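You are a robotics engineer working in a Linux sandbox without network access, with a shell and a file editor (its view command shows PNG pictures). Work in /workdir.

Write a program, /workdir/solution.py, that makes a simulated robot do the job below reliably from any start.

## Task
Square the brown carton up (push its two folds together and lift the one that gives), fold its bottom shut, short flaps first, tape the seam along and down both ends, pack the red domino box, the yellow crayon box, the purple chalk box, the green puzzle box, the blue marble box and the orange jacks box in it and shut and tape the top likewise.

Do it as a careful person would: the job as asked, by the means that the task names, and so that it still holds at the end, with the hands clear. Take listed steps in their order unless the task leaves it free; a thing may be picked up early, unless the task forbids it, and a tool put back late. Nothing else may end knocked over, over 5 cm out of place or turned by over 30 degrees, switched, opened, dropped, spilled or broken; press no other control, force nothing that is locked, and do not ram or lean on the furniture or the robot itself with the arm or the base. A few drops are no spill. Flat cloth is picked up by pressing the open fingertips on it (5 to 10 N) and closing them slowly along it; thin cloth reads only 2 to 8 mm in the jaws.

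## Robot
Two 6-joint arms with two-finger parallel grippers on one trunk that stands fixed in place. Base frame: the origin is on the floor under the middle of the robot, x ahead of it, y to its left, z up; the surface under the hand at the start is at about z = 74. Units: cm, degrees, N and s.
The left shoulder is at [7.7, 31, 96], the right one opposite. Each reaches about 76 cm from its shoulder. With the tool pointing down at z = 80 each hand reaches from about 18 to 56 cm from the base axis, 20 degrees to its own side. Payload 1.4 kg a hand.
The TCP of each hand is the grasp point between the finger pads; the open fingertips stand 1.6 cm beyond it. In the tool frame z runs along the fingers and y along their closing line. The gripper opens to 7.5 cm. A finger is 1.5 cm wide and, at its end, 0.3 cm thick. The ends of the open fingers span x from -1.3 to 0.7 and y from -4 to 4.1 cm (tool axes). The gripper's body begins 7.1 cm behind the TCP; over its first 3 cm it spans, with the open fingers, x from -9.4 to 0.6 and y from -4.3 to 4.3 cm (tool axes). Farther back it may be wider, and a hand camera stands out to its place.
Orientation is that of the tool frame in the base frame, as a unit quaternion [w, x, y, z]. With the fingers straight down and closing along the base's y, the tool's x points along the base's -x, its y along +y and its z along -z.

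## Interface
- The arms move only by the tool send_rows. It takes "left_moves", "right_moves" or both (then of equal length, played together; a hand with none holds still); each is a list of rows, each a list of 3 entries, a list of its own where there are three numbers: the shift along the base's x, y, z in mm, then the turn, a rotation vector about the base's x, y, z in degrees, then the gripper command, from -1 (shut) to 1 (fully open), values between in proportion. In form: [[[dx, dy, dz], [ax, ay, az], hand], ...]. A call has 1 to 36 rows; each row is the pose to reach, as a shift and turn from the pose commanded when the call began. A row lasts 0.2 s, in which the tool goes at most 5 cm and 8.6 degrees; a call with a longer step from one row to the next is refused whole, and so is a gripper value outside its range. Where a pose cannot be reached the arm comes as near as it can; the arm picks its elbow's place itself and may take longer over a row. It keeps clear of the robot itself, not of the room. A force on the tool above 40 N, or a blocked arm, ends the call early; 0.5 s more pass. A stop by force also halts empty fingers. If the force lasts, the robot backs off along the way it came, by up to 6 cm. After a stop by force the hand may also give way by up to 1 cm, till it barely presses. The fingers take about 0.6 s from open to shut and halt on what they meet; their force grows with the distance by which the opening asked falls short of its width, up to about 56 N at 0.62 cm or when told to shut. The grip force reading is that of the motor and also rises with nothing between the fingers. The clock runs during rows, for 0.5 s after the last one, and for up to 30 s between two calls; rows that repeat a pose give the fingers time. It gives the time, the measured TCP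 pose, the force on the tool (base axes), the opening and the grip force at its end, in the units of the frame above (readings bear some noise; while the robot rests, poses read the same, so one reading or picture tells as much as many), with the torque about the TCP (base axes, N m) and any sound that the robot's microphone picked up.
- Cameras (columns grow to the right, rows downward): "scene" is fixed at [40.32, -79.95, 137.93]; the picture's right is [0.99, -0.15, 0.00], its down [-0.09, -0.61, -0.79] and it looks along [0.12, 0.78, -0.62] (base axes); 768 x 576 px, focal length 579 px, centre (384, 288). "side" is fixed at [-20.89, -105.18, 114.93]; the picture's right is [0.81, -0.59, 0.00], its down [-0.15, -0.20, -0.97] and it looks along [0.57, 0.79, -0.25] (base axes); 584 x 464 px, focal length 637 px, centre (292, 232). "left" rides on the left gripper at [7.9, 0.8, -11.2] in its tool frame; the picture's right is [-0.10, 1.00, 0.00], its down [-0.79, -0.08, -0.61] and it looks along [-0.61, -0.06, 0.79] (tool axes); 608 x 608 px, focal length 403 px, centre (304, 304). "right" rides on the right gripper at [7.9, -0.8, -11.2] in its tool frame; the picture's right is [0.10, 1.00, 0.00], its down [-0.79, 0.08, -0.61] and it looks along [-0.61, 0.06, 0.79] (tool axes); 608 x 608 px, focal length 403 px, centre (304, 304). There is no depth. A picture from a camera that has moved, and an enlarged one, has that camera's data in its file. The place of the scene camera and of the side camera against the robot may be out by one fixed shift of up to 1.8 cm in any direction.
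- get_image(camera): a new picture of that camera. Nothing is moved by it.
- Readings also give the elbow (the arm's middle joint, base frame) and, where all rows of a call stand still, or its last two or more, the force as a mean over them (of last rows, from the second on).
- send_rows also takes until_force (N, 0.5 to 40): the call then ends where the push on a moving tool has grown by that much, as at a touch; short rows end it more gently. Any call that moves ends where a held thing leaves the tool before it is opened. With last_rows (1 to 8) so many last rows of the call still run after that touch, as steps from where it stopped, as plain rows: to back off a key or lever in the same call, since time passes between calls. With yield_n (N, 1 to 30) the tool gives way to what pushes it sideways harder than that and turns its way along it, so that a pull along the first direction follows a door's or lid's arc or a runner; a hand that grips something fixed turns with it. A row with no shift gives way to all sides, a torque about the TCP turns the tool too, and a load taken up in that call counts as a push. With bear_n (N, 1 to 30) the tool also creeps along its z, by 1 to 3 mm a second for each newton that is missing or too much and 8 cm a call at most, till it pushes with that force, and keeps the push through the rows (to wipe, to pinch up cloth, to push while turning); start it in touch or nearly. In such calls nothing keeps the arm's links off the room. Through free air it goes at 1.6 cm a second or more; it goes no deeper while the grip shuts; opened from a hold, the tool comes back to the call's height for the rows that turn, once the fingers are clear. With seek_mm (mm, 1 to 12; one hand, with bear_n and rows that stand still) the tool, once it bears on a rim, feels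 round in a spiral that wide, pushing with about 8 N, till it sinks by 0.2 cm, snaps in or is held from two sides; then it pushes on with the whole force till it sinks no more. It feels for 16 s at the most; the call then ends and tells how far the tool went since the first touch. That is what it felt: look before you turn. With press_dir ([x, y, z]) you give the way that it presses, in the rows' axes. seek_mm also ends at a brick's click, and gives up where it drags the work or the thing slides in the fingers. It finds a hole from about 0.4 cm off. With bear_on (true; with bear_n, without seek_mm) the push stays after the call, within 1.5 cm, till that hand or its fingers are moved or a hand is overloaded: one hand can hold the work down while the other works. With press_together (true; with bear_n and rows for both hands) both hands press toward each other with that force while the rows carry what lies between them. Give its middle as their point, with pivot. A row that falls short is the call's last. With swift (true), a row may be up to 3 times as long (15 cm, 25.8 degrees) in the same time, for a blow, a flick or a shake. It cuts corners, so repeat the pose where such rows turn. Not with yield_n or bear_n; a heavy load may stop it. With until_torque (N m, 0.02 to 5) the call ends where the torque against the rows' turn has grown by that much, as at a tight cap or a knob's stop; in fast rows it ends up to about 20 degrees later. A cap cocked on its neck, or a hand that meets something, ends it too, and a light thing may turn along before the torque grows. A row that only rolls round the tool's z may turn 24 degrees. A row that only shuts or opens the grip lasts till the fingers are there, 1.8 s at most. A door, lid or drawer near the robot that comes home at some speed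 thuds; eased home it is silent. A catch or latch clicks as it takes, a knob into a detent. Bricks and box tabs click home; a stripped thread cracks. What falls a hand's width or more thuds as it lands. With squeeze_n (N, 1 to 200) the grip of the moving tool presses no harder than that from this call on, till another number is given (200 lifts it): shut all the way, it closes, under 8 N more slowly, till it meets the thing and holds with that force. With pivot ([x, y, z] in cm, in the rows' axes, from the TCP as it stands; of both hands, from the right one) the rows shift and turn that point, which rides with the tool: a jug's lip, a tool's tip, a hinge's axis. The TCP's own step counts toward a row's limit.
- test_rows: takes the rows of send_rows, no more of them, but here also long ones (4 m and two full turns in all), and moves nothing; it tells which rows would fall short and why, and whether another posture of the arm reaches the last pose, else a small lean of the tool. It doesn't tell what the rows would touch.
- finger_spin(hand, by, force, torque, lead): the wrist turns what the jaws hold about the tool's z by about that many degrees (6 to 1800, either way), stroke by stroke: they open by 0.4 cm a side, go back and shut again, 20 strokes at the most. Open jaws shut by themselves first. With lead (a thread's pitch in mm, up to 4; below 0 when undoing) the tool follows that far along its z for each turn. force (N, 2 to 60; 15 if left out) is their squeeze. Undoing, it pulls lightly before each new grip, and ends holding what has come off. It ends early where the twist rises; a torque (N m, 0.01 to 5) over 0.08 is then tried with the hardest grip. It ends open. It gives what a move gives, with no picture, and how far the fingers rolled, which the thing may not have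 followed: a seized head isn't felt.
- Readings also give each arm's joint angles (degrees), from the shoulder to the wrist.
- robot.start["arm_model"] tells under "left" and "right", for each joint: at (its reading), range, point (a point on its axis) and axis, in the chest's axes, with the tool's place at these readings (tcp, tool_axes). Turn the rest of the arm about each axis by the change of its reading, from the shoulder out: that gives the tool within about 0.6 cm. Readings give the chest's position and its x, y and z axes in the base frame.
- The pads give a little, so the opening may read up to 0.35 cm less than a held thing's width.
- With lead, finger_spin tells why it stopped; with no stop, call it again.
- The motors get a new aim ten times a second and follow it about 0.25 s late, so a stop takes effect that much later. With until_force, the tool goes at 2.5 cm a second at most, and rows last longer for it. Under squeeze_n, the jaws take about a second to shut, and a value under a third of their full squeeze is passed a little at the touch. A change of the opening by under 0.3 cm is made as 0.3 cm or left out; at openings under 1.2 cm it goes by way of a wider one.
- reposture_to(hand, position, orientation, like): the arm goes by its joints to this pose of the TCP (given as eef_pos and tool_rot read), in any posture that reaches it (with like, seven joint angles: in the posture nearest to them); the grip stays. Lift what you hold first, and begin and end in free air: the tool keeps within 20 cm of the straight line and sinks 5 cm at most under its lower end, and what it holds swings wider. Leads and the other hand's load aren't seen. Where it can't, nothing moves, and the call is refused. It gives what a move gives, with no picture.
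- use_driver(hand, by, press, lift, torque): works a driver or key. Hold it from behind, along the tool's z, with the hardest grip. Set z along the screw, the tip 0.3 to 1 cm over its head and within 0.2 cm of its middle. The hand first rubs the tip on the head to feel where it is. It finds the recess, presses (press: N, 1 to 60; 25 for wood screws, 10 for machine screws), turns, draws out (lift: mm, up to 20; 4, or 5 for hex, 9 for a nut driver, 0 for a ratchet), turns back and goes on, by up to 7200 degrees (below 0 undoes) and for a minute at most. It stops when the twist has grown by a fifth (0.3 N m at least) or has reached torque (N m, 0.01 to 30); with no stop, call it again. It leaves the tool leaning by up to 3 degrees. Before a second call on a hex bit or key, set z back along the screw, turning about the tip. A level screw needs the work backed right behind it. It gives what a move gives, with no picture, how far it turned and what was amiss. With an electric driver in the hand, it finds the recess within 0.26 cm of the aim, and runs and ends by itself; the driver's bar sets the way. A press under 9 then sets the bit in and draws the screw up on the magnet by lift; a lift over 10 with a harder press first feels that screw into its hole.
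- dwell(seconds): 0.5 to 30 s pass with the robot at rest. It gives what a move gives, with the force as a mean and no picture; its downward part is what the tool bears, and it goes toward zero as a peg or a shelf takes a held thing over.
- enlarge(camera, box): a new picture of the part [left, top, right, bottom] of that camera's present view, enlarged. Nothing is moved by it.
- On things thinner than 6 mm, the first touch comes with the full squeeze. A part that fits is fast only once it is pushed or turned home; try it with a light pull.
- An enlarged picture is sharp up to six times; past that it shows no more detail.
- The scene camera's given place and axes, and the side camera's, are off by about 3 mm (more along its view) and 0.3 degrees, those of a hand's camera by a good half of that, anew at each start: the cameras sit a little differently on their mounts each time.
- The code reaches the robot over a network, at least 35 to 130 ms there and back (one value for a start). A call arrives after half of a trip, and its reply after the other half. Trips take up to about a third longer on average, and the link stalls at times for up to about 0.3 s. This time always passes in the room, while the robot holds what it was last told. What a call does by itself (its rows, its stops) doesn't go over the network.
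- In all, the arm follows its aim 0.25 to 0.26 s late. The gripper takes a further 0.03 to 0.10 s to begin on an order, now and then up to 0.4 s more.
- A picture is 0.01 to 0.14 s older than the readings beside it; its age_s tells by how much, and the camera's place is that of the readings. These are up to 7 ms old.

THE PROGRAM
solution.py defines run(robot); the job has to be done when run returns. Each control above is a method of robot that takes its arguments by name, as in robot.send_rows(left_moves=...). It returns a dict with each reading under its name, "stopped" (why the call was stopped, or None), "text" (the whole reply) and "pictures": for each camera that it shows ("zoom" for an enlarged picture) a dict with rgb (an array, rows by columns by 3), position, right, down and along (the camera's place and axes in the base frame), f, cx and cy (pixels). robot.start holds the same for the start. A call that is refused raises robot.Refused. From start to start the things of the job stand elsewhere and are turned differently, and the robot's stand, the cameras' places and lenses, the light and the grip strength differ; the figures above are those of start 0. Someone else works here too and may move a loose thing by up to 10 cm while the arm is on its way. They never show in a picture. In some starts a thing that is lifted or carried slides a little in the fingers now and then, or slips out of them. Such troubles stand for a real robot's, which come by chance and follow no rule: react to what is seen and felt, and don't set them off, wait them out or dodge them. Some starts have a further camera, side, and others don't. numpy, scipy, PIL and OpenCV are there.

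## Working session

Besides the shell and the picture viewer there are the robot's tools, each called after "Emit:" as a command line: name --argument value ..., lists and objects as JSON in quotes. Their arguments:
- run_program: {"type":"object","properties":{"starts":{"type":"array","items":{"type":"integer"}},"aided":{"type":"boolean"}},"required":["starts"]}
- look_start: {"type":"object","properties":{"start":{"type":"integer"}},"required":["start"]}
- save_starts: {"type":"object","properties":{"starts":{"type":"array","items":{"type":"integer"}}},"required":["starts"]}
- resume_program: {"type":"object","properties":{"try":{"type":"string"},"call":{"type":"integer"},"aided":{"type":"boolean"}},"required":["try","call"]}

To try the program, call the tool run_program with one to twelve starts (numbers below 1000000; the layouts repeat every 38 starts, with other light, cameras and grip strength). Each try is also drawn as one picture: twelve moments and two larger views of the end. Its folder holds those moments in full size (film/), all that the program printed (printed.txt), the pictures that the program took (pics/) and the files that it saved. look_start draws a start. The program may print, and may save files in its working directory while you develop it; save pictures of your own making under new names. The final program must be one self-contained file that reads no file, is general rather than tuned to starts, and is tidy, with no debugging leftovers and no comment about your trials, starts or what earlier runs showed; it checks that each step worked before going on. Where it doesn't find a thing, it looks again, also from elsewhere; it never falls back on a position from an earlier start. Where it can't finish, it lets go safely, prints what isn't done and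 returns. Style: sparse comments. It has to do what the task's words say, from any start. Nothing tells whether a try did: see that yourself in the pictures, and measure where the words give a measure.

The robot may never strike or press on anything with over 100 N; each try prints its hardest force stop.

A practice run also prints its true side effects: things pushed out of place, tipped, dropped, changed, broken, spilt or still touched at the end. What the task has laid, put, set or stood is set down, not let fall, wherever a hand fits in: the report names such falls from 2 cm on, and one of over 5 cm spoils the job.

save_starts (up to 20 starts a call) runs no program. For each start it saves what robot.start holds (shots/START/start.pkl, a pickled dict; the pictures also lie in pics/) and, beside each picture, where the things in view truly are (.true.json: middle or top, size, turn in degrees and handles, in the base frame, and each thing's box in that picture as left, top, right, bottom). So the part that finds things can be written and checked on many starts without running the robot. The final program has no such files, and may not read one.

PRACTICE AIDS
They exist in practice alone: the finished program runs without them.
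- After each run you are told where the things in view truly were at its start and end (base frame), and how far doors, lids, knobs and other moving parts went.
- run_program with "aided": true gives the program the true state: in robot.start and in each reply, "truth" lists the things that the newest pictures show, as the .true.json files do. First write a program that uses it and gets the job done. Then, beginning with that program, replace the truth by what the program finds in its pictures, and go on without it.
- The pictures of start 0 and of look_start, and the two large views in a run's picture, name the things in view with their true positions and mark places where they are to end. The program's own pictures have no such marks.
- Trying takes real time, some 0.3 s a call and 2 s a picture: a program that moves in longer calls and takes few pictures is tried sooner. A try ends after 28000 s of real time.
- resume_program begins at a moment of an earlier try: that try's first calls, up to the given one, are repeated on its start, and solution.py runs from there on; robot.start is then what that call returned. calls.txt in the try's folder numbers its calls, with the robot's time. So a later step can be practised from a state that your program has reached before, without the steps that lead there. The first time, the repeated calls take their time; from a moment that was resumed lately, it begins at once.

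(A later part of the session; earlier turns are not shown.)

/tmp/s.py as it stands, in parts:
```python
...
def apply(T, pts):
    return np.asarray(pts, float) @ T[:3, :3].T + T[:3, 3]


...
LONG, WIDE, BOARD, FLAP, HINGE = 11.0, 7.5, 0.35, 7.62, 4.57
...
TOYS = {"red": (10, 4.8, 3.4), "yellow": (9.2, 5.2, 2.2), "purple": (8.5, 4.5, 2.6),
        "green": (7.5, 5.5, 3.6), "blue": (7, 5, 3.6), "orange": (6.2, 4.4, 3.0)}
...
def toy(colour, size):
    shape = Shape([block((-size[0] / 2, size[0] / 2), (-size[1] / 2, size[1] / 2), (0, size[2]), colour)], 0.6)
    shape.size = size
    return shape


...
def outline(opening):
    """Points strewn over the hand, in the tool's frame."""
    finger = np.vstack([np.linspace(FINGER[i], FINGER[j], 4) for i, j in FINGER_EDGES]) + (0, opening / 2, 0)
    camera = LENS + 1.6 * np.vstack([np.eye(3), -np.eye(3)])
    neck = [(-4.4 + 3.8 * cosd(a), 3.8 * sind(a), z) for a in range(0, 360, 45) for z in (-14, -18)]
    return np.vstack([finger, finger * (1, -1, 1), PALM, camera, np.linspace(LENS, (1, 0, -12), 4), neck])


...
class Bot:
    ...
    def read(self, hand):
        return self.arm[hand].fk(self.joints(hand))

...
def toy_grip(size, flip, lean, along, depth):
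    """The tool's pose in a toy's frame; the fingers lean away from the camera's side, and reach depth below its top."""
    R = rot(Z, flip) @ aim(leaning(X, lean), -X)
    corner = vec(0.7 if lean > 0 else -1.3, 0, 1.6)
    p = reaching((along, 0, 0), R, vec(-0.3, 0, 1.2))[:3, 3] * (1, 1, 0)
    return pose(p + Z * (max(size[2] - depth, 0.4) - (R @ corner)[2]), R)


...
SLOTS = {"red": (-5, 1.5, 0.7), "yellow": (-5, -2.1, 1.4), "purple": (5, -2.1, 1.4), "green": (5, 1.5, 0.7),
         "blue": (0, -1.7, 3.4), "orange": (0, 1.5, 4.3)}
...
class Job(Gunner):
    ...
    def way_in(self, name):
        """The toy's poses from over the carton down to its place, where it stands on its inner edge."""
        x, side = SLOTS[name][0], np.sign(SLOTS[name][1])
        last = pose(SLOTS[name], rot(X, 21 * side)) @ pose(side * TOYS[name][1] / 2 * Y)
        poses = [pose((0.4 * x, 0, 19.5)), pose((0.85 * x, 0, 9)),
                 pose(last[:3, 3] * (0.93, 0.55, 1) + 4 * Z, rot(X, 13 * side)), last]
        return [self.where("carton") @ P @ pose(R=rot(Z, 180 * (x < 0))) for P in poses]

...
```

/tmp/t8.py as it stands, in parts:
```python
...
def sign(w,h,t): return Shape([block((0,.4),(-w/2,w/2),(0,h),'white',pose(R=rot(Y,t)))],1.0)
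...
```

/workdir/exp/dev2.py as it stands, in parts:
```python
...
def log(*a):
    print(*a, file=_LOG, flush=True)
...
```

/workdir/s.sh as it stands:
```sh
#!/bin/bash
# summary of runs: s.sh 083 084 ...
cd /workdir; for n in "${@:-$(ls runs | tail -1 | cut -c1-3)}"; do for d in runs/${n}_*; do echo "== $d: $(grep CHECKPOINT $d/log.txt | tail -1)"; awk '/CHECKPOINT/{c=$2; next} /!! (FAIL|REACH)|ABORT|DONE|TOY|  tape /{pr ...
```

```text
truly, at the start (base frame, cm): brown carton middle [38.4, -3.7, 74.2], turned -40.0 degrees; red domino box middle [32.3, 16.1, 75.7], turned 139.0 degrees; brown carton inside top [35.9, -6.7, 81.8], turned -40.0 degrees; yellow crayon box middle [44.8, 14.4, 75.1], turned -30.0 degrees; purple chalk box middle [59.6, 14.4, 75.3], turned 128.0 degrees; green puzzle box middle [58.0, 36.7, 75.8], turned 145.0 degrees; blue marble box middle [43.3, 25.3, 75.8], turned -179.0 degrees; orange jacks box middle [65.6, 24.6, 75.5], turned 62.0 degrees; brown carton left bottom flap middle [30.6, -7.6, 74.8], turned to 0.0 degrees (shut 90.0, open 0.0); brown carton left wall middle [35.7, -1.4, 74.8], turned to 2.0 degrees (shut 90.0, open 0.0); brown carton front bottom flap middle [33.1, -10.1, 74.2], turned to 0.0 degrees (shut 90.0, open 0.0); brown carton left top flap middle [40.8, 4.7, 74.8], turned to 0.0 degrees (shut 90.0, open 0.0); brown carton front top flap middle [43.8, 2.8, 74.2], turned to 0.0 degrees (shut 90.0, open 0.0); brown carton back bottom flap middle [44.7, -19.7, 75.1], turned to 0.0 degrees (shut 90.0, open 0.0); brown carton back wall middle [50.0, -13.2, 75.1], turned to 178.0 degrees (shut 90.0, open 0.0); brown carton right bottom flap middle [47.6, -21.6, 74.4], turned to -0.0 degrees (shut 90.0, open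 0.0)
truly, at the end (base frame, cm): brown carton middle [51.6, -12.9, 78.7], turned -92.0 degrees; red domino box middle [40.2, -16.9, 76.4], turned -93.0 degrees; brown carton inside top [43.9, -12.6, 74.8], turned -92.0 degrees; yellow crayon box middle [47.2, -17.3, 75.8], turned 86.0 degrees; purple chalk box middle [47.1, -8.4, 76.0], turned -94.0 degrees; green puzzle box middle [40.6, -8.1, 76.5], turned 86.0 degrees; blue marble box middle [47.0, -13.4, 78.9], turned -91.0 degrees; orange jacks box middle [40.6, -12.9, 79.7], turned 89.0 degrees; brown carton left top flap middle [44.1, -5.1, 82.9], turned to 90.0 degrees (shut 90.0, open 0.0); brown carton left wall middle [44.4, -1.3, 78.7], turned to 91.2 degrees (shut 90.0, open 0.0); brown carton back top flap middle [40.1, -12.1, 83.3], turned to 90.1 degrees (shut 90.0, open 0.0); brown carton back wall middle [36.2, -12.0, 78.7], turned to 88.8 degrees (shut 90.0, open 0.0); brown carton left bottom flap middle [44.1, -5.1, 74.5], turned to 89.7 degrees (shut 90.0, open 0.0); brown carton front top flap middle [47.8, -12.8, 83.3], turned to 90.3 degrees (shut 90.0, open 0.0); red tape gun middle [42.1, -52.7, 76.9], turned 13.0 degrees; brown carton back bottom flap middle [40.1, -12.1, 74.2], turned to 90.0 degrees (shut 90.0, open 0.0)
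truly, parts that move: brown carton left bottom flap turns from 90 (shut) to 0 (open) degrees: 0 at the start, 0 to 127 on the way, 89.7 at the end; brown carton left wall turns from 90 (shut) to 0 (open) degrees: 2 at the start, 2 to 135 on the way, 91.2 at the end; brown carton front bottom flap turns from 90 (shut) to 0 (open) degrees: 0 at the start, -1.4 to 90.3 on the way, 90 at the end; brown carton left top flap turns from 90 (shut) to 0 (open) degrees: 0 at the start, 0 to 125.8 on the way, 90 at the end; brown carton front top flap turns from 90 (shut) to 0 (open) degrees: 0 at the start, -1.3 to 90.3 on the way, 90.3 at the end; brown carton back bottom flap turns from 90 (shut) to 0 (open) degrees: 0 at the start, -1 to 90.3 on the way, 90 at the end; brown carton back wall turns from 90 (shut) to 0 (open) degrees: 178 at the start, 56.8 to 178 on the way, 88.8 at the end; brown carton right bottom flap turns from 90 (shut) to 0 (open) degrees: -0 at the start, -0 to 123.2 on the way, 89.7 at the end

start 108: the program ran to its end; ended at 2212 s after 1416 calls; force stops 0; side effects: post marbles was dropped, not set down; picture: runs/149_start108/film.png
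truly, at the start (base frame, cm): brown carton middle [42.2, -19.6, 74.2], turned 3.0 degrees; red domino box middle [34.8, 7.6, 75.7], turned -53.0 degrees; brown carton inside top [42.4, -23.5, 81.8], turned 3.0 degrees; yellow crayon box middle [51.7, 6.2, 75.1], turned 123.0 degrees; purple chalk box middle [63.7, -0.3, 75.3], turned -178.0 degrees; green puzzle box middle [63.2, 11.6, 75.8], turned 89.0 degrees; blue marble box middle [42.3, 24.3, 75.8], turned 13.0 degrees; orange jacks box middle [66.2, 25.5, 75.5], turned 32.0 degrees; brown carton left wall middle [38.7, -19.7, 74.8], turned to 2.0 degrees (shut 90.0, open 0.0); brown carton left bottom flap middle [39.1, -27.7, 74.8], turned to 0.0 degrees (shut 90.0, open 0.0); brown carton front bottom flap middle [42.6, -27.9, 74.2], turned to 0.0 degrees (shut 90.0, open 0.0); brown carton left top flap middle [38.3, -11.7, 74.8], turned to 0.0 degrees (shut 90.0, open 0.0); brown carton front top flap middle [41.8, -11.2, 74.2], turned to 0.0 degrees (shut 90.0, open 0.0); pink gift tray middle [50.0, 62.8, 76.5], turned -90.0 degrees; brown carton back wall middle [57.2, -18.9, 75.1], turned to 178.0 degrees (shut 90.0, open 0.0); brown carton back bottom flap middle [57.6, -27.3, 75.1], turned to 0.0 degrees (shut 90.0, open 0.0)
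truly, at the end (base frame, cm): brown carton middle [50.7, -12.7, 78.7], turned -89.0 degrees; red domino box middle [39.7, -16.4, 76.4], turned -79.0 degrees; brown carton inside top [43.0, -12.8, 74.8], turned -89.0 degrees; yellow crayon box middle [46.8, -17.0, 75.9], turned -106.0 degrees; purple chalk box middle [45.9, -7.5, 76.9], turned -123.0 degrees; green puzzle box middle [38.1, -6.3, 77.9], turned -89.0 degrees; blue marble box middle [43.5, -5.5, 78.8], turned 2.0 degrees; orange jacks box middle [40.4, -13.2, 79.4], turned 94.0 degrees; red tape gun middle [49.1, -49.7, 76.9], turned 11.0 degrees; brown carton right wall middle [43.1, -23.8, 78.7], turned to 91.2 degrees (shut 90.0, open 0.0); brown carton right bottom flap middle [43.2, -20.0, 74.5], turned to 89.7 degrees (shut 90.0, open 0.0); brown carton back top flap middle [39.1, -12.5, 83.3], turned to 90.2 degrees (shut 90.0, open 0.0); brown carton front top flap middle [46.9, -12.8, 83.3], turned to 90.3 degrees (shut 90.0, open 0.0); brown carton back wall middle [35.3, -12.6, 78.7], turned to 88.8 degrees (shut 90.0, open 0.0); brown carton back bottom flap middle [39.1, -12.5, 74.2], turned to 90.0 degrees (shut 90.0, open 0.0); brown carton front bottom flap middle [46.9, -12.8, 74.2], turned to 90.0 degrees (shut 90.0, open 0.0)
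truly, parts that move: brown carton left wall turns from 90 (shut) to 0 (open) degrees: 2 at the start, 2 to 135 on the way, 91.2 at the end; brown carton left bottom flap turns from 90 (shut) to 0 (open) degrees: 0 at the start, 0 to 122.3 on the way, 89.7 at the end; brown carton front bottom flap turns from 90 (shut) to 0 (open) degrees: 0 at the start, -1.5 to 90.3 on the way, 90 at the end; brown carton left top flap turns from 90 (shut) to 0 (open) degrees: 0 at the start, 0 to 90.8 on the way, 90 at the end; brown carton front top flap turns from 90 (shut) to 0 (open) degrees: 0 at the start, -1.4 to 90.3 on the way, 90.3 at the end; brown carton back wall turns from 90 (shut) to 0 (open) degrees: 178 at the start, 45 to 178 on the way, 88.8 at the end; brown carton back bottom flap turns from 90 (shut) to 0 (open) degrees: 0 at the start, -0.1 to 90.3 on the way, 90 at the end; brown carton back top flap turns from 90 (shut) to 0 (open) degrees: 0 at the start, -1.4 to 90.3 on the way, 90.2 at the end

start 109: the program ran to its end; ended at 2401 s after 1608 calls; force stops 0; side effects: none; picture: runs/149_start109/film.png
truly, at the start (base frame, cm): brown carton middle [41.8, -28.6, 74.2], turned -60.0 degrees; red domino box middle [44.7, 4.5, 75.7], turned -100.0 degrees; brown carton inside top [38.3, -30.5, 81.8], turned -60.0 degrees; yellow crayon box middle [73.3, 3.1, 75.1], turned 129.0 degrees; purple chalk box middle [62.6, -22.1, 75.3], turned -111.0 degrees; green puzzle box middle [40.2, -7.3, 75.8], turned -25.0 degrees; blue marble box middle [61.0, 13.6, 75.8], turned -173.0 degrees; orange jacks box middle [59.2, -6.2, 75.5], turned 59.0 degrees; brown carton left bottom flap middle [33.1, -29.5, 74.8], turned to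 0.0 degrees (shut 90.0, open 0.0); brown carton front bottom flap middle [34.5, -32.7, 74.2], turned to 0.0 degrees (shut 90.0, open 0.0); brown carton left wall middle [40.0, -25.5, 74.8], turned to 2.0 degrees (shut 90.0, open 0.0); brown carton left top flap middle [47.0, -21.6, 74.8], turned to 0.0 degrees (shut 90.0, open 0.0); brown carton front top flap middle [49.0, -24.4, 74.2], turned to 0.0 degrees (shut 90.0, open 0.0); pink gift tray middle [50.0, 52.8, 76.5], turned -90.0 degrees; brown carton back bottom flap middle [41.9, -45.7, 75.1], turned to 0.0 degrees (shut 90.0, open 0.0); brown carton back wall middle [49.2, -41.6, 75.1], turned to 178.0 degrees (shut 90.0, open 0.0)
truly, at the end (base frame, cm): brown carton middle [51.2, -13.3, 78.7], turned -90.0 degrees; red domino box middle [39.6, -17.7, 76.4], turned 88.0 degrees; brown carton inside top [43.5, -13.4, 74.8], turned -90.0 degrees; yellow crayon box middle [47.0, -17.9, 75.8], turned 90.0 degrees; purple chalk box middle [46.3, -9.0, 76.0], turned -90.0 degrees; green puzzle box middle [39.6, -8.5, 76.5], turned 92.0 degrees; blue marble box middle [46.9, -14.0, 78.9], turned -86.0 degrees; orange jacks box middle [40.4, -13.9, 79.7], turned 95.0 degrees; brown carton left top flap middle [43.4, -5.9, 82.9], turned to 90.0 degrees (shut 90.0, open 0.0); brown carton back top flap middle [39.6, -13.2, 83.3], turned to 90.2 degrees (shut 90.0, open 0.0); brown carton left wall middle [43.4, -2.1, 78.7], turned to 90.8 degrees (shut 90.0, open 0.0); brown carton back wall middle [35.8, -13.2, 78.7], turned to 89.2 degrees (shut 90.0, open 0.0); brown carton front top flap middle [47.4, -13.4, 83.3], turned to 90.3 degrees (shut 90.0, open 0.0); brown carton left bottom flap middle [43.4,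 -5.9, 74.5], turned to 89.7 degrees (shut 90.0, open 0.0); brown carton right top flap middle [43.6, -20.6, 82.9], turned to 90.0 degrees (shut 90.0, open 0.0); brown carton back bottom flap middle [39.6, -13.2, 74.2], turned to 90.0 degrees (shut 90.0, open 0.0)
truly, parts that move: brown carton left bottom flap turns from 90 (shut) to 0 (open) degrees: 0 at the start, 0 to 126.6 on the way, 89.7 at the end; brown carton front bottom flap turns from 90 (shut) to 0 (open) degrees: 0 at the start, -1.5 to 90.3 on the way, 90 at the end; brown carton left wall turns from 90 (shut) to 0 (open) degrees: 2 at the start, 2 to 135 on the way, 90.8 at the end; brown carton left top flap turns from 90 (shut) to 0 (open) degrees: 0 at the start, 0 to 125.8 on the way, 90 at the end; brown carton front top flap turns from 90 (shut) to 0 (open) degrees: 0 at the start, -12.3 to 90.3 on the way, 90.3 at the end; brown carton back bottom flap turns from 90 (shut) to 0 (open) degrees: 0 at the start, -1.3 to 90.3 on the way, 90 at the end; brown carton back wall turns from 90 (shut) to 0 (open) degrees: 178 at the start, 58.3 to 178 on the way, 89.2 at the end; brown carton right bottom flap turns from 90 (shut) to 0 (open) degrees: -0 at the start, -0 to 120.9 on the way, 89.7 at the end
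```

```bash
cd /workdir; EX='TOY\|  tape ' ./s.sh 149
```

```text
== runs/149_start100: CHECKPOINT end call 1508 t 2377.3 real 2275
  [end]DONE
== runs/149_start101: CHECKPOINT end call 1367 t 2120.6 real 2063
  [end]DONE
== runs/149_start102: CHECKPOINT end call 1620 t 2590.0 real 2438
  [stand]  !! FAIL fold_and_tape:2483>fold_near_flap:2412 stopped in row 4 (left hand): the arm was blocked (hand on something outside); the commanded pose is
  [stand]  !! FAIL put:1399>travel:937 stopped in row 23 (right hand): the held thing left the tool; the commanded pose is now the measured
  [yellow]  !! FAIL approach:1541>travel:937 stopped in row 6 (right hand): the held thing left the tool; the commanded pose is now the measured 
  [end]DONE
== runs/149_start103: CHECKPOINT end call 1757 t 2824.6 real 2879
  [stand]  !! FAIL strip:1860>see_gun_held:1825 the tape gun is not to be seen in the hand
  [stand]  !! FAIL put:1399>travel:937 stopped in row 4 (right hand): the held thing left the tool; the commanded pose is now the measured 
  [stand]  !! FAIL strip:1859>travel:937 stopped in row 36 (right hand): the held thing left the tool; the commanded pose is now the measured
  [yellow]  !! FAIL put:1399>travel:937 stopped in row 7 (left hand): the held thing left the tool; the commanded pose is now the measured o
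  [purple]  !! FAIL take:1351>send:748 right hand would fall short: row 2, 3, 4 (row 2: the arm would meet the robot's body; short by 0.9 c
  [turned2]  !! FAIL tape_half:2454>strip:1871 the roller is not on the carton
  [end]DONE
== runs/149_start104: CHECKPOINT yellow call 730 t 1140.1 real 1111
  [red]  !! FAIL take:1333>plan:1390 the yellow has moved
  [yellow]  !! FAIL pack:2641>draw_near:1499 the purple is out of reach
  [yellow]  !! FAIL pack:2641>draw_near:1499 the purple is out of reach
  [yellow]  !! FAIL pack:2641>draw_near:1499 the purple is out of reach
  [yellow]  !! FAIL pack:2641>draw_near:1499 the purple is out of reach
  [yellow]  !! FAIL pack:2641>draw_near:1499 the purple is out of reach
  [yellow]  !! FAIL pack:2641>draw_near:1499 the purple is out of reach
  [yellow]  !! FAIL pack:2641>draw_near:1499 the purple is out of reach
  [yellow]ABORT Failure('the purple is out of reach') [('main', 2948), ('_persisting', 2922), ('persist', 2689), ('g', 2916), ('<lambda>', 2704), ('pack', 2641), ('draw_near', 1499), ('
== runs/149_start105: CHECKPOINT end call 1384 t 2110.0 real 2082
  [red]  !! FAIL put:1399>travel:937 stopped in row 20 (left hand): the held thing left the tool; the commanded pose is now the measured 
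  [red]  !! FAIL take:1333>plan:1390 the yellow has moved
  [red]  !! FAIL take:1333>plan:2632 the yellow box has moved
  [end]DONE
== runs/149_start106: CHECKPOINT end call 1342 t 2081.7 real 2034
  [orange]  !! FAIL fold_and_tape:2483>fold_near_flap:2412 stopped in row 4 (left hand): the force on the tool passed its limit at 40 N (the readings are from 
  [end]DONE
== runs/149_start108: CHECKPOINT end call 1411 t 2200.4 real 2197
  [end]DONE
== runs/149_start109: CHECKPOINT end call 1603 t 2391.8 real 2270
  [red]  !! FAIL move_toy:1531>take:1361 stopped in row 5 (left hand): the held thing left the tool; the commanded pose is now the measured o
  [red]  !! FAIL take:1333>plan:2632 the yellow box has moved
  [end]DONE
== runs/149_start89: CHECKPOINT end call 1333 t 2025.8 real 2056
  [square]  !! FAIL travel:937>send:748 left hand would fall short: row 30, 31, 32, 33, 34, 35, 36 (row 30: joint 4 at its end (1 is at the 
  [end]DONE
== runs/149_start95: CHECKPOINT end call 1519 t 2318.0 real 2234
  [red]  !! FAIL pack:2644>take:1352 stopped in row 2 (right hand): the force on the tool passed its limit at 40 N (the readings are from
  [end]DONE
== runs/149_start99: CHECKPOINT end call 1321 t 2035.9 real 1983
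  [end]DONE
```

```bash
cd /workdir && awk '/CHECKPOINT yellow/{f=1} f' runs/149_start104/log.txt | cut -c1-170 | head -12; awk '$1>730' runs/149_start104/trace.txt | cut -c1-130 | head -64; sed -n '/def draw_near/,/def approach/p' src2/g_hand.py
```

```text
CHECKPOINT yellow call 730 t 1140.1 real 1111
  found purple  (63.7,24.5,85) ([63.6, 24.4, 75.3], -95.0, 0)
  found purple  (60.1,24.8,85) ([60.2, 24.7, 76.2], -95.0, 90)
  !! FAIL pack:2641>draw_near:1499 the purple is out of reach
  see g:2916>recover:2663 (40.8,-25.7,-89)->(40.8,-26.1,-89) r90 w90 n827 sh0.78 sc0.41 v3 | [33.0, -25.9, 78.7] yaw 91.0 tilt 90 wall 90.5 btf=6 fbf=90 rbf=90
  !! FAIL pack:2641>draw_near:1499 the purple is out of reach
  see g:2916>recover:2663 (40.8,-26.1,-89)->(40.8,-26.1,-89) r90 w90 n828 sh0.76 sc0.41 v3 | [33.0, -25.9, 78.7] yaw 91.0 tilt 90 wall 90.5 btf=6 fbf=90 rbf=90
  !! FAIL pack:2641>draw_near:1499 the purple is out of reach
  see g:2916>recover:2663 (40.8,-26.1,-89)->(40.8,-26.0,-89) r90 w90 n824 sh0.75 sc0.42 v3 | [33.0, -25.9, 78.7] yaw 91.0 tilt 90 wall 90.5 btf=6 fbf=90 rbf=90
  !! FAIL pack:2641>draw_near:1499 the purple is out of reach
  see g:2916>recover:2663 (40.8,-26.0,-89)->(40.8,-26.1,-89) r90 w90 n826 sh0.78 sc0.41 v3 | [33.0, -25.9, 78.7] yaw 91.0 tilt 90 wall 90.5 btf=6 fbf=90 rbf=90
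  !! FAIL pack:2641>draw_near:1499 the purple is out of reach
731 shut:873>jaws:868 l [ 28.7  16.1 100.6] e[-0.2  0.4  0.1] r0 w0.0
732 draw_near:1502>travel:937 l [68.1 28.4 80.6] e[-0.1  0.1  0. ] r0 w0.0
733 draw_near:1503>drag:1476 l [71.1 28.3 77.8] e[-0.1  0.2 -0.1] r0 w0.0
734 drag:1477>settle:842 l [71.3 28.4 78.1] e[0.1 0.2 0.2] r0 w0.0
735 draw_near:1503>drag:1478 l [70.8 28.4 76.3] e[-0.4  0.2 -0.3] r1 w0.0 p[-0. -0. -4.]
736 draw_near:1503>drag:1479 l [63.4 25.3 76.3] e[ 0.5  0.7 -0.3] r1 w0.0 p[-0. -0. -4.]
737 draw_near:1503>drag:1481 l [63.  25.  76.3] e[ 0.5  1.1 -0.3] r2 w0.0 p[-0. -0. -4.]
738 draw_near:1503>drag:1482 l [63.  25.1 76.3] e[ 0.   0.5 -0.3] r1 w0.0 p[-0. -0. -4.]
739 draw_near:1503>drag:1483 l [63.  24.6 80.6] e[ 0.   0.  -0.5] r0 w0.0
740 shut:873>jaws:868 l [63.  24.7 80.7] e[ 0.   0.  -0.5] r0 w0.0 r [ 40.8 -27.6  92.1] e[ 0.  -0.  -0.1] r0 w0.0
741 stand_back:964>travel:937 l [31.1 23.  99.8] e[-0.6  0.4 -0.8] r2 w0.0
743 shut:873>jaws:868 l [31.1 23.  99.8] e[-0.6  0.4 -0.7] r2 w0.0
744 draw_near:1502>travel:937 l [60.2 24.8 80.5] e[-0.  -0.1 -0.1] r0 w0.0
745 draw_near:1503>drag:1476 l [63.4 24.5 78.4] e[ 0.3 -0.2  0.5] r1 w0.0
746 drag:1477>settle:842 l [63.2 24.5 78.1] e[ 0.  -0.1  0.2] r0 w0.0
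747 draw_near:1503>drag:1478 l [62.4 24.8 76.3] e[-0.8  0.2 -0.3] r2 w0.0 p[-0. -0. -4.]
748 draw_near:1503>drag:1479 l [52.1 25.7 74.1] e[-2.1  0.2 -2.5] r5 w0.0 p[-0. -0. -4.]
749 draw_near:1503>drag:1481 l [54.6 25.4 74.7] e[-1.7  0.2 -1.9] r4 w0.0 p[-0. -0. -4.]
750 draw_near:1503>drag:1482 l [52.  25.7 74. ] e[-2.2  0.2 -2.6] r5 w0.0 p[-0. -0. -4.]
751 draw_near:1503>drag:1483 l [54.1 25.5 80.4] e[-0.1 -0.  -0.7] r1 w0.0
752 shut:873>jaws:868 l [54.  25.4 80.5] e[-0.3 -0.1 -0.7] r1 w0.0 r [ 40.8 -27.6  92. ] e[ 0.   0.  -0.2] r0 w0.0
753 stand_back:964>travel:937 l [ 31.7  22.7 100.6] e[-0.   0.1  0. ] r0 w0.0
755 take:1335>jaws:868 l [ 31.7  22.7 100.6] e[-0.1  0.1  0. ] r0 w5.4
756 take:1337>travel:937 l [59.2 24.2 84.2] e[ 0.  -0.4 -0.3] r0 w5.4
757 take:1338>settle:842 l [59.2 24.5 84.4] e[ 0.  -0.1 -0.2] r0 w5.4
760 move_toy:1531>take:1351 l [59.6 25.2 80.4] e[-0.2  0.1 -0.2] r0 w5.4
761 take:1352>settle:842 l [59.7 25.2 80.4] e[-0.1  0.  -0.2] r0 w5.4
762 take:1352>settle:842 l [59.8 25.2 80.6] e[-0.  0.  0.] r0 w5.4
763 move_toy:1531>take:1353 l [60.4 25.3 77. ] e[ 0.2 -0.2  0.3] r0 w5.4
764 take:1354>settle:842 l [60.3 25.5 76.8] e[ 0.1 -0.   0.2] r0 w5.4
765 take:1356>jaws:868 l [60.4 25.5 76.6] e[ 0.2  0.  -0.1] r0 w2.58
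766 move_toy:1531>take:1361 l [60.1 25.7 79.4] e[-0.1  0.1 -0.7] r1 w2.58
767 make_way:975>travel:937 r [ 35.1 -30.2 100.1] e[ 0.   0.1 -0.2] r1 w0.0
768 put:1399>travel:937 l [39.4 -2.1 80.9] e[ 0.  -0.3  0.3] r1 w2.58
769 put:1400>release:1372 l [39.3 -2.  77.9] e[-0.1 -0.3  0.2] r0 w2.58
770 release:1373>settle:842 l [39.5 -1.8 77.7] e[ 0.1 -0.1  0.1] r0 w2.58
771 put:1400>release:1374 l [39.5 -1.9 76.7] e[ 0.1 -0.1  0.6] r1 w2.58
772 put:1400>release:1376 l [39.5 -1.8 76.7] e[ 0.1 -0.1  0.5] r0 w2.58 p[-0. -0. -1.]
773 put:1400>release:1377 l [39.5 -1.8 76.7] e[ 0.1 -0.1  0.5] r1 w2.58
774 release:1378>jaws:868 l [39.4 -1.7 76.3] e[0.  0.  0.1] r0 w5.38
775 move_toy:1532>put:1401 l [38.4 -1.9 83.4] e[-0.2  0.3 -0.6] r1 w5.38
776 let_go:1428>jaws:868 l [38.4 -1.9 83.4] e[-0.2  0.3 -0.6] r1 w5.38
777 recover:2653>let_go:1431 l [38.4 -1.9 83.4] e[-0.  0. -0.] r0 w5.38
778 let_go:1428>jaws:868 r [ 35.2 -30.2 100.3] e[0.1 0.  0. ] r0 w0.0
779 recover:2653>let_go:1431 r [ 35.2 -30.2 100.3] e[-0.  0. -0.] r0 w0.0
780 stand_back:964>travel:937 l [ 32.8  29.7 100.4] e[ 0.1 -0.2 -0.1] r1 w5.38
782 glance:1137>travel:937 l [29.2 -9.1 94. ] e[-0.7 -0.1 -0.1] r2 w5.38
785 glance:1137>travel:937 r [ 30.3 -27.1 101.6] e[0.1 0.  0.1] r0 w0.0
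788 let_go:1428>jaws:868 l [29.3 -9.2 94.1] e[-0.6 -0.2 -0.1] r1 w5.38
789 recover:2653>let_go:1431 l [29.2 -9.2 94. ] e[-0.1  0.  -0.1] r0 w5.38
790 let_go:1428>jaws:868 r [ 30.2 -27.1 101.6] e[0.1 0.  0.1] r0 w0.0
791 recover:2653>let_go:1431 r [ 30.2 -27.1 101.6] e[-0.  0. -0.] r0 w0.0
792 stand_back:964>travel:937 l [ 32.6  29.9 100.3] e[-0.1  0.  -0.3] r1 w5.38
793 stand_back:964>travel:937 r [ 26.1 -30.4 100.5] e[ 0.  -0.1  0.2] r0 w0.0
795 glance:1137>travel:937 l [30.  -9.3 94.1] e[ 0.1  0.1 -0. ] r1 w5.38
798 glance:1137>travel:937 r [ 30.2 -27.5 101.4] e[ 0.  -0.1 -0.1] r0 w0.0
801 let_go:1428>jaws:868 l [30.  -9.4 94.2] e[ 0.1 -0.  -0. ] r1 w5.38
802 recover:2653>let_go:1431 l [30.1 -9.4 94.2] e[ 0. -0.  0.] r0 w5.38
803 let_go:1428>jaws:868 r [ 30.2 -27.5 101.4] e[ 0.1 -0.1 -0.1] r0 w0.0
804 recover:2653>let_go:1431 r [ 30.2 -27.5 101.4] e[ 0. -0. -0.] r0 w0.0
805 stand_back:964>travel:937 l [ 32.6  30.2 100.6] e[-0.1  0.2  0. ] r1 w5.38
806 stand_back:964>travel:937 r [ 26.2 -30.2 100.4] e[0.1 0.  0. ] r0 w0.0
808 glance:1137>travel:937 l [29.8 -9.4 94.1] e[-0.1 -0.  -0.1] r0 w5.38
811 glance:1137>travel:937 r [ 30.1 -27.2 101.5] e[-0.   0.2 -0.1] r1 w0.0
    def draw_near(self, name):
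        """Drags a thing closer that lies beyond a grip, or a toy over onto its face if it stands on a narrow side."""
        bot, (shape, T) = self.bot, self.things[name]
        hand = min(HANDS, key=lambda h: np.linalg.norm(bot.arm[h].base - T[:3, 3]))
        home = unit((bot.arm[hand].base - T[:3, 3]) * (1, 1, 0))
        ways = [far * rot(Z, a) @ home for far in (9, 6) for a in (0, 25, -25, 50, -50)]
        offsets = (0.5, 1.5) if name in TOYS else (-2.2,)
        if name in TOYS and shape.size != TOYS[name]:
            ways, offsets = [side * (shape.size[2] + 1) * T[:3, 1] for side in (1, -1)], (0.5,)
        ways = [way for way in ways if self.table.inset(self.corners(name) + way) > 1.5]
        ways.sort(key=lambda d: -min(2.0, *(self.clearance(self.corners(name) + t * d, [name]) for t in (0.5, 1))))
        tops = [T[:3, 3] + shape.corners[:, 2].max() * Z + off * home for off in offsets]
        options = ((self.poking(hand, [top, top + way], [name]), way) for way in ways for top in tops)
        path, way = next((option for option in options if option[0]), (None, None))
        expect(path, f"the {name} is out of reach")
        bot.shut(hand)
        bot.make_way(hand, *path)
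        bot.travel(hand, shifted(path[0], 4 * Z + 3 * home))
        self.drag({hand: path}, 4 if name in TOYS else 9)
        self.things[name] = shape, shifted(T, way)
        self.find(name)

    def free_places(self, name, xs, ys, yaws, zones=(), shape=None):
        """Poses on the table for a thing, each with its distance from the others and from the zones."""
        rim, places = (shape or self.things[name][0]).rows[::2, 0], []
        for x, y, yaw in product(xs, ys, yaws):
            T = placed(x, y, yaw)
            pts = apply(T, rim)
            if self.table.inset(pts) > 1.0 and all(zone.outside(pts).min() > 0.7 for zone in zones):
                places.append((self.clearance(pts, [name]), T))
        return places

    def move_toy(self, name, places):
        """Brings a toy to the first of these places that a hand can serve."""
        for _ in range(4):
            options = sorted(((g[0] + 0.2 * (h == "left"), h, *g[1:]) for h in HANDS for g in self.toy_grips(h, name)),
                             key=lambda o: -o[0])[:40]
            choice = next(((o, T) for least in (0.7, 0) for first in (options[:8], options[8:])
                           for place in places() for T in (place, slid(place, (0, 0, 180))) for o in first
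                           if self.ease(o[1], T @ o[2], o[3], [name]) >= least), None)
            if choice is None:
                self.draw_near(name)
                continue
            (_, hand, grip, opening, skew), target = choice
            plan = self.as_planned(name, grip, opening, skew)
            try:
                self.take(hand, name, plan, TOY_SQUEEZE, self.things[name][0].size[1], TOY_WEIGHT)
                return self.put(hand, target, opening)
            except Missed:
                self.draw_near(name)
        raise Failure(f"the {name} box cannot be moved")

    def approach(self, **poses):
```

```bash
cd /workdir && awk '/CHECKPOINT upright/{f=1} /CHECKPOINT half2/{f=0} f' runs/149_start108/log.txt | cut -c1-170 | head -50; cat runs/149_start108/printed.txt | tail -5
```

```text
CHECKPOINT upright call 659 t 1028.2 real 1027
  see slide:1669>clamp:1647 (40.0,-26.0,-90)->(40.1,-25.9,-88) r90 w90 n369 sh0.88 sc0.50 v1 | [32.5, -25.8, 78.7] yaw 92.0 tilt 90 wall 90.0 fbf=90 lbf=90
  see pack:2646>look_inside:2531 (40.1,-25.9,-88)->(40.2,-26.0,-88) r90 w90 n459 sh0.86 sc0.33 v2 | [32.5, -25.8, 78.7] yaw 92.0 tilt 90 wall 90.0 bbf=90
  more ['red', 'orange'] {'r': 15.0, 'o': 9.1}
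  TOY red [-4.4  2.8  2.4] 2 0
CHECKPOINT red call 713 t 1117.1 real 1101
  see pack:2646>look_inside:2531 (40.2,-26.0,-88)->(40.2,-25.6,-88) r90 w90 n317 sh0.58 sc0.15 v3 | [32.5, -25.8, 78.7] yaw 92.0 tilt 90 wall 90.0 bbf=90
  more ['yellow'] {'r': 2.9, 'y': 13.7}
  TOY yellow [-4.4 -3.3  1.8] 0 0
CHECKPOINT yellow call 769 t 1211.5 real 1179
  see pack:2646>look_inside:2531 (40.2,-25.6,-88)->(40.1,-25.7,-88) r90 w90 n320 sh0.65 sc0.11 v3 | [32.5, -25.8, 78.7] yaw 92.0 tilt 90 wall 90.0 bbf=90
  more ['purple'] {'y': -8.0, 'p': 23.4, 'o': 1.7}
  TOY purple [ 4.4 -2.1  3. ] 0 13
CHECKPOINT purple call 827 t 1310.2 real 1252
  see pack:2646>look_inside:2531 (40.1,-25.7,-88)->(40.0,-25.5,-87) r90 w90 n280 sh0.64 sc0.30 v3 | [32.5, -25.8, 78.7] yaw 92.0 tilt 90 wall 90.0 bbf=90
  more ['yellow', 'purple', 'green'] {'r': -3.1, 'y': 5.5, 'p': 4.2, 'g': 27.7, 'o': -6.2}
  TOY green [4.7 3.3 4.2] 9 30
CHECKPOINT green call 887 t 1416.3 real 1337
  see pack:2646>look_inside:2531 (40.0,-25.5,-87)->(39.9,-25.5,-87) r90 w90 n237 sh0.67 sc0.19 v3 | [32.5, -25.8, 78.7] yaw 92.0 tilt 90 wall 90.0 fbf=90
  more ['blue'] {'r': -11.2, 'y': -10.3, 'p': -11.0, 'g': -6.1, 'b': 114.5, 'o': -1.6}
  TOY blue [ 1.7  0.1 18. ] 0 27
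CHECKPOINT blue call 939 t 1503.5 real 1407
  see pack:2646>look_inside:2531 (39.9,-25.5,-87)->(39.9,-25.6,-87) r90 w90 n288 sh0.65 sc0.27 v3 | [32.5, -25.8, 78.7] yaw 92.0 tilt 90 wall 90.0 fbf=90
  more ['yellow', 'orange'] {'y': 7.0, 'p': -7.9, 'g': 1.7, 'b': -72.8, 'o': 25.5}
  TOY orange [-0.8  3.1  5.4] 3 4
CHECKPOINT orange call 990 t 1595.5 real 1485
  see slide:1669>clamp:1647 (43.0,-13.0,-90)->(43.5,-13.3,-91) r90 w90 n361 sh0.85 sc0.48 v1 | [35.8, -12.8, 78.7] yaw 89.0 tilt 90 wall 90.0 fbf=90 lbf=90
  see fold_and_tape:2479>fold_short_flaps:2264 (43.5,-13.3,-91)->(43.5,-13.3,-91) r90 w90 n391 sh0.40 sc0.22 v3 | [35.8, -12.8, 78.7] yaw 89.0 tilt 90 wall 90.0 lbf=90 lt
  see fold_far_flap:2373>seen_anew:2324 (43.5,-13.3,-91)->(43.9,-13.0,-90) r90 w90 n234 sh0.83 sc0.73 v1 | [36.1, -12.5, 78.7] yaw 91.0 tilt 90 wall 91.2 btf=75 ltf=89 rb
  see fold_and_tape:2481>fold_far_flap:2382 (43.9,-13.0,-90)->(43.5,-12.3,-89) r90 w90 n154 sh0.82 sc0.80 v1 | [35.7, -12.0, 78.7] yaw 91.0 tilt 90 wall 91.2 bbf=90 btf=9
  see fold_and_tape:2483>fold_near_flap:2414 (43.5,-12.3,-89)->(43.5,-12.2,-89) r90 w90 n344 sh0.82 sc0.54 v2 | [35.7, -12.0, 78.7] yaw 91.0 tilt 90 wall 91.1 bbf=90 btf=
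  held [-0.  -0.1  0.1  0.7  0.3 -1. ] mid [ 44.3 -38.4  91.7] tilt 91 ([44.1, -37.7, 91.0], 91)
  held [-0.1  0.   0.2  0.2  0.7 -0.3] mid [ 44.3 -41.3 102.1] tilt 91 ([44.2, -40.4, 101.6], 90)
  see tape_half:2458>tape_reaches:2438 (43.5,-12.2,-89)->(43.4,-12.3,-89) r90 w90 n252 sh0.69 sc0.43 v2 | [35.7, -12.0, 78.7] yaw 91.0 tilt 90 wall 91.2 btf=90 fbf=90 ftf
  tape [ 6.8 16.3] rips 11 True
  see tape_half:2459>let_up:2465 (43.4,-12.3,-89)->(43.5,-12.3,-89) r90 w90 n831 sh0.72 sc0.34 v3 | [35.7, -12.0, 78.7] yaw 91.0 tilt 90 wall 91.2 btf=90 ftf=90 lbf=90 lt
```

```bash
cd /workdir && awk '$1>769 && $1<992' runs/149_start108/trace.txt | grep "stow" | cut -c1-120 | grep -v "creep" | tail -62; ls runs/149_start108/ | grep look_inside | grep png
```

```text
809 pack:2645>stow:2514 r [ 40.5 -28.2  92.2] e[0.2 0.1 0.2] r1 w4.47
810 pack:2645>stow:2514 r [ 40.3 -29.2  88.5] e[ 0.  -0.1  0.1] r0 w4.47
811 pack:2645>stow:2514 r [ 40.4 -30.   84.2] e[ 0.  -0.1  0. ] r0 w4.47
812 pack:2645>stow:2514 r [ 38.1 -30.2  81.3] e[-0.2  0.2 -0. ] r1 w4.47
813 pack:2645>stow:2514 r [ 37.5 -30.4  79.8] e[-0.2  0.2  0. ] r1 w4.47
814 pack:2645>stow:2514 r [ 37.1 -30.6  78.4] e[0.1 0.2 0.1] r1 w4.47
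815 pack:2645>stow:2515 r [ 37.9 -30.6  78.2] e[1.3 0.2 0.9] r3 w4.47
816 pack:2645>stow:2518 r [ 38.2 -30.6  78.1] e[1.6 0.3 0.8] r3 w4.47 p[-0. -0. -2.]
817 pack:2645>stow:2519 r [ 38.3 -30.6  78. ] e[1.7 0.3 0.7] r3 w4.47
818 stow:2520>jaws:868 r [ 38.2 -30.6  77.9] e[1.6 0.2 0.6] r3 w5.37
819 pack:2645>stow:2524 r [ 38.4 -30.8  80.9] e[ 0.1 -0.4 -0.5] r1 w5.37
820 pack:2645>stow:2525 r [ 40.3 -28.   94.4] e[ 0.  -0.4 -0.3] r1 w1.17
870 pack:2645>stow:2514 r [ 40.5 -28.   93.2] e[0.3 0.1 0.2] r1 w5.37
871 pack:2645>stow:2514 r [ 40.2 -29.   89.3] e[-0.  -0.1 -0.1] r0 w5.37
872 pack:2645>stow:2514 r [ 40.3 -29.8  85.3] e[ 0.1 -0.   0.2] r0 w5.37
873 pack:2645>stow:2514 r [ 42.2 -29.9  82.1] e[0.2 0.3 0.4] r1 w5.37
874 pack:2645>stow:2514 r [ 42.9 -30.3  80.1] e[ 0.3 -0.  -0. ] r0 w5.37
875 pack:2645>stow:2514 r [ 43.2 -30.8  79.3] e[ 0.  -0.4  0.6] r1 w5.37
876 pack:2645>stow:2515 r [ 43.6 -31.   78.3] e[ 0.  -0.6  0.7] r2 w5.37
877 pack:2645>stow:2518 r [ 43.7 -31.   78.2] e[ 0.1 -0.6  0.6] r2 w5.39 p[-0. -0. -2.]
878 pack:2645>stow:2519 r [ 43.7 -31.   78.3] e[ 0.1 -0.6  0.6] r2 w5.39
879 stow:2520>jaws:868 r [ 44.2 -30.9  77.9] e[ 0.6 -0.5  0.2] r2 w6.4
880 pack:2645>stow:2524 r [ 41.4 -29.8  80.7] e[-0.6  0.3 -1. ] r2 w6.38
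881 pack:2645>stow:2525 r [ 40.1 -27.4  94.6] e[-0.1  0.2 -1. ] r2 w2.84
922 pack:2645>stow:2514 r [ 40.1 -25.3  92.6] e[ 0.2 -0.1 -0.1] r1 w4.93
923 pack:2645>stow:2514 r [ 39.9 -25.3  88.9] e[-0.1 -0.1 -0. ] r0 w4.93
924 pack:2645>stow:2514 r [ 40.  -25.2  84.7] e[ 0.  -0.1  0. ] r0 w4.93
925 pack:2645>stow:2514 r [ 38.  -25.3  84. ] e[-0.1 -0.1  0. ] r0 w4.93
926 pack:2645>stow:2514 r [ 37.5 -25.3  83. ] e[0.1 0.  0.7] r0 w4.93
927 pack:2645>stow:2514 r [ 36.7 -25.2  81.2] e[-0.2  0.1  0.2] r1 w4.93
928 pack:2645>stow:2515 r [ 37. -25.  81.] e[0.4 0.3 1.1] r1 w4.93
929 pack:2645>stow:2518 r [ 37.2 -24.9  80.8] e[0.6 0.4 0.9] r2 w4.93 p[-0. -0. -2.]
930 pack:2645>stow:2519 r [ 37.2 -24.9  80.8] e[0.7 0.4 0.9] r2 w4.93
931 stow:2520>jaws:868 r [ 37.  -25.1  80.1] e[0.5 0.3 0.2] r1 w5.74
932 pack:2645>stow:2524 r [ 38.3 -25.3  82.9] e[ 0.2 -0.  -1.1] r0 w5.74
933 pack:2645>stow:2525 r [ 40.5 -25.3  94.1] e[ 0.6 -0.1 -1.1] r1 w5.83
973 pack:2645>stow:2514 r [ 40.  -25.4  92.3] e[ 0.2 -0.2  0.2] r1 w4.29
974 pack:2645>stow:2514 r [ 39.9 -25.4  88.5] e[ 0.  -0.1  0.1] r0 w4.29
975 pack:2645>stow:2514 r [ 39.9 -25.3  84.2] e[ 0.1 -0.1  0. ] r0 w4.29
976 pack:2645>stow:2514 r [ 41.7 -25.2  84.2] e[ 0.1 -0.1 -0. ] r0 w4.29
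977 pack:2645>stow:2514 r [ 42.1 -24.8  82.8] e[-0.   0.3  0.2] r1 w4.29
978 pack:2645>stow:2514 r [ 42.7 -24.8  81.3] e[0.1 0.2 0. ] r1 w4.29
979 pack:2645>stow:2515 r [ 42.9 -24.9  80.2] e[-0.1  0.2  0. ] r1 w4.29
980 pack:2645>stow:2518 r [ 42.5 -25.   79.8] e[-0.5  0.1 -0.4] r1 w4.29 p[-0. -0. -2.]
981 pack:2645>stow:2519 r [ 42.5 -25.   79.8] e[-0.5  0.1 -0.4] r1 w4.29
982 stow:2520>jaws:868 r [ 42.6 -25.   79.9] e[-0.4  0.1 -0.3] r1 w5.28
983 pack:2645>stow:2524 r [ 41.2 -25.1  83.8] e[-0.4  0.1 -0.5] r1 w5.3
984 pack:2645>stow:2525 r [ 39.7 -25.5  94.2] e[-0.1 -0.3 -0.5] r2 w1.69
s112_look_inside_right.png
s118_look_inside_right.png
s126_look_inside_right.png
s135_look_inside_right.png
s142_look_inside_right.png
s149_look_inside_right.png
```

```bash
cd /workdir && cat src2/*.py > /tmp/s.py && python3 - <<'E'
import glob,re,numpy as np
D={}
for f in glob.glob('runs/14[39]_*/log.txt')+glob.glob('runs/13[146]_*/log.txt'):
    for l in open(f):
        m=re.match(r'  TOY (\w+) \[(.*)\] (\S+) (\S+)',l)
        if m: D.setdefault(m[1],[]).append([*map(float,m[2].split()),float(m[3]),float(m[4])])
for k,v in D.items():
    v=np.array(v); print(k,len(v),'med',np.median(v,0),'x pct',np.percentile(v[:,0],[2,10,90,98]).round(1),'y pct',np.percentile(v[:,1],[2,10,90,98]).round(1),'tilt>6:',(v[:,4]>6).sum(), v[v[:,4]>6][:,4])
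exec(open('/tmp/s.py').read())
class J(Job):
    def __init__(s): pass
    def where(s,n): return np.eye(4)
j=J()
for name in list(TOYS)[:4]:
    size=TOYS[name]; grip=toy_grip(size,0,24,0,1.7); x0,y0,z0=SLOTS[name]
    for x in (5,5.4,5.8,6.2):
        SLOTS[name]=(np.sign(x0)*x,y0,z0); out=[]
        for T in j.way_in(name)[1:]:
            pts=apply(T@grip,outline(size[1]+.9)); low=pts[pts[:,2]<17]
            tp=apply(T,toy(name,size).corners)
            out.append((round(LONG-np.abs(low[:,0]).max(),1), round(LONG-np.abs(tp[:,0]).max(),1)))
        print(name,x,[(float(a),float(b)) for a,b in out])
E
```

```text
red 34 med [-4.7   3.55  2.4   0.    0.  ] x pct [-5.5 -5.1 -4.2 -3.8] y pct [2.3 2.8 4.1 4.3] tilt>6: 0 []
yellow 33 med [-4.6 -3.1  1.8 -1.   0. ] x pct [-5.3 -5.2 -4.2 -3.9] y pct [-4.1 -3.6 -2.5 -2.3] tilt>6: 0 []
purple 32 med [ 4.55 -2.65  2.    0.    0.  ] x pct [4.1 4.2 5.4 5.6] y pct [-3.6 -3.4 -2.  -1.7] tilt>6: 5 [14. 13. 14. 13. 13.]
green 32 med [4.65 3.75 2.5  1.   0.  ] x pct [3.9 4.1 5.1 5.4] y pct [2.9 3.1 4.5 4.6] tilt>6: 6 [27. 31. 30. 30. 30. 27.]
blue 32 med [-0.3 -3.2  4.9  0.5  3. ] x pct [-1.1 -0.8  0.   0.8] y pct [-4.4 -4.  -2.1 -1.1] tilt>6: 1 [27.]
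orange 32 med [-0.3  3.3  5.7 -1.   2. ] x pct [-0.9 -0.9  0.2  0.9] y pct [2.2 2.8 4.2 4.3] tilt>6: 0 []
red 5 [(4.0, 1.7), (1.7, 1.3), (1.1, 1.0)]
red 5.4 [(3.7, 1.4), (1.8, 1.0), (0.7, 0.6)]
red 5.8 [(3.3, 1.1), (1.5, 0.6), (0.3, 0.2)]
red 6.2 [(3.0, 0.7), (1.1, 0.2), (-0.1, -0.2)]
yellow 5 [(3.4, 2.1), (1.7, 1.7), (1.1, 1.4)]
yellow 5.4 [(3.3, 1.8), (1.8, 1.4), (0.7, 1.0)]
yellow 5.8 [(2.9, 1.5), (1.5, 1.0), (0.3, 0.6)]
yellow 6.2 [(2.6, 1.1), (1.1, 0.6), (-0.1, 0.2)]
purple 5 [(3.6, 2.5), (1.7, 2.1), (1.1, 1.8)]
purple 5.4 [(3.3, 2.2), (1.8, 1.7), (0.7, 1.3)]
purple 5.8 [(2.9, 1.8), (1.5, 1.4), (0.3, 0.9)]
purple 6.2 [(2.6, 1.5), (1.1, 1.0), (-0.1, 0.6)]
green 5 [(4.0, 3.0), (1.7, 2.6), (1.1, 2.2)]
green 5.4 [(3.7, 2.7), (1.8, 2.2), (0.7, 1.8)]
green 5.8 [(3.3, 2.3), (1.5, 1.9), (0.3, 1.4)]
green 6.2 [(3.0, 2.0), (1.1, 1.5), (-0.1, 1.1)]
```

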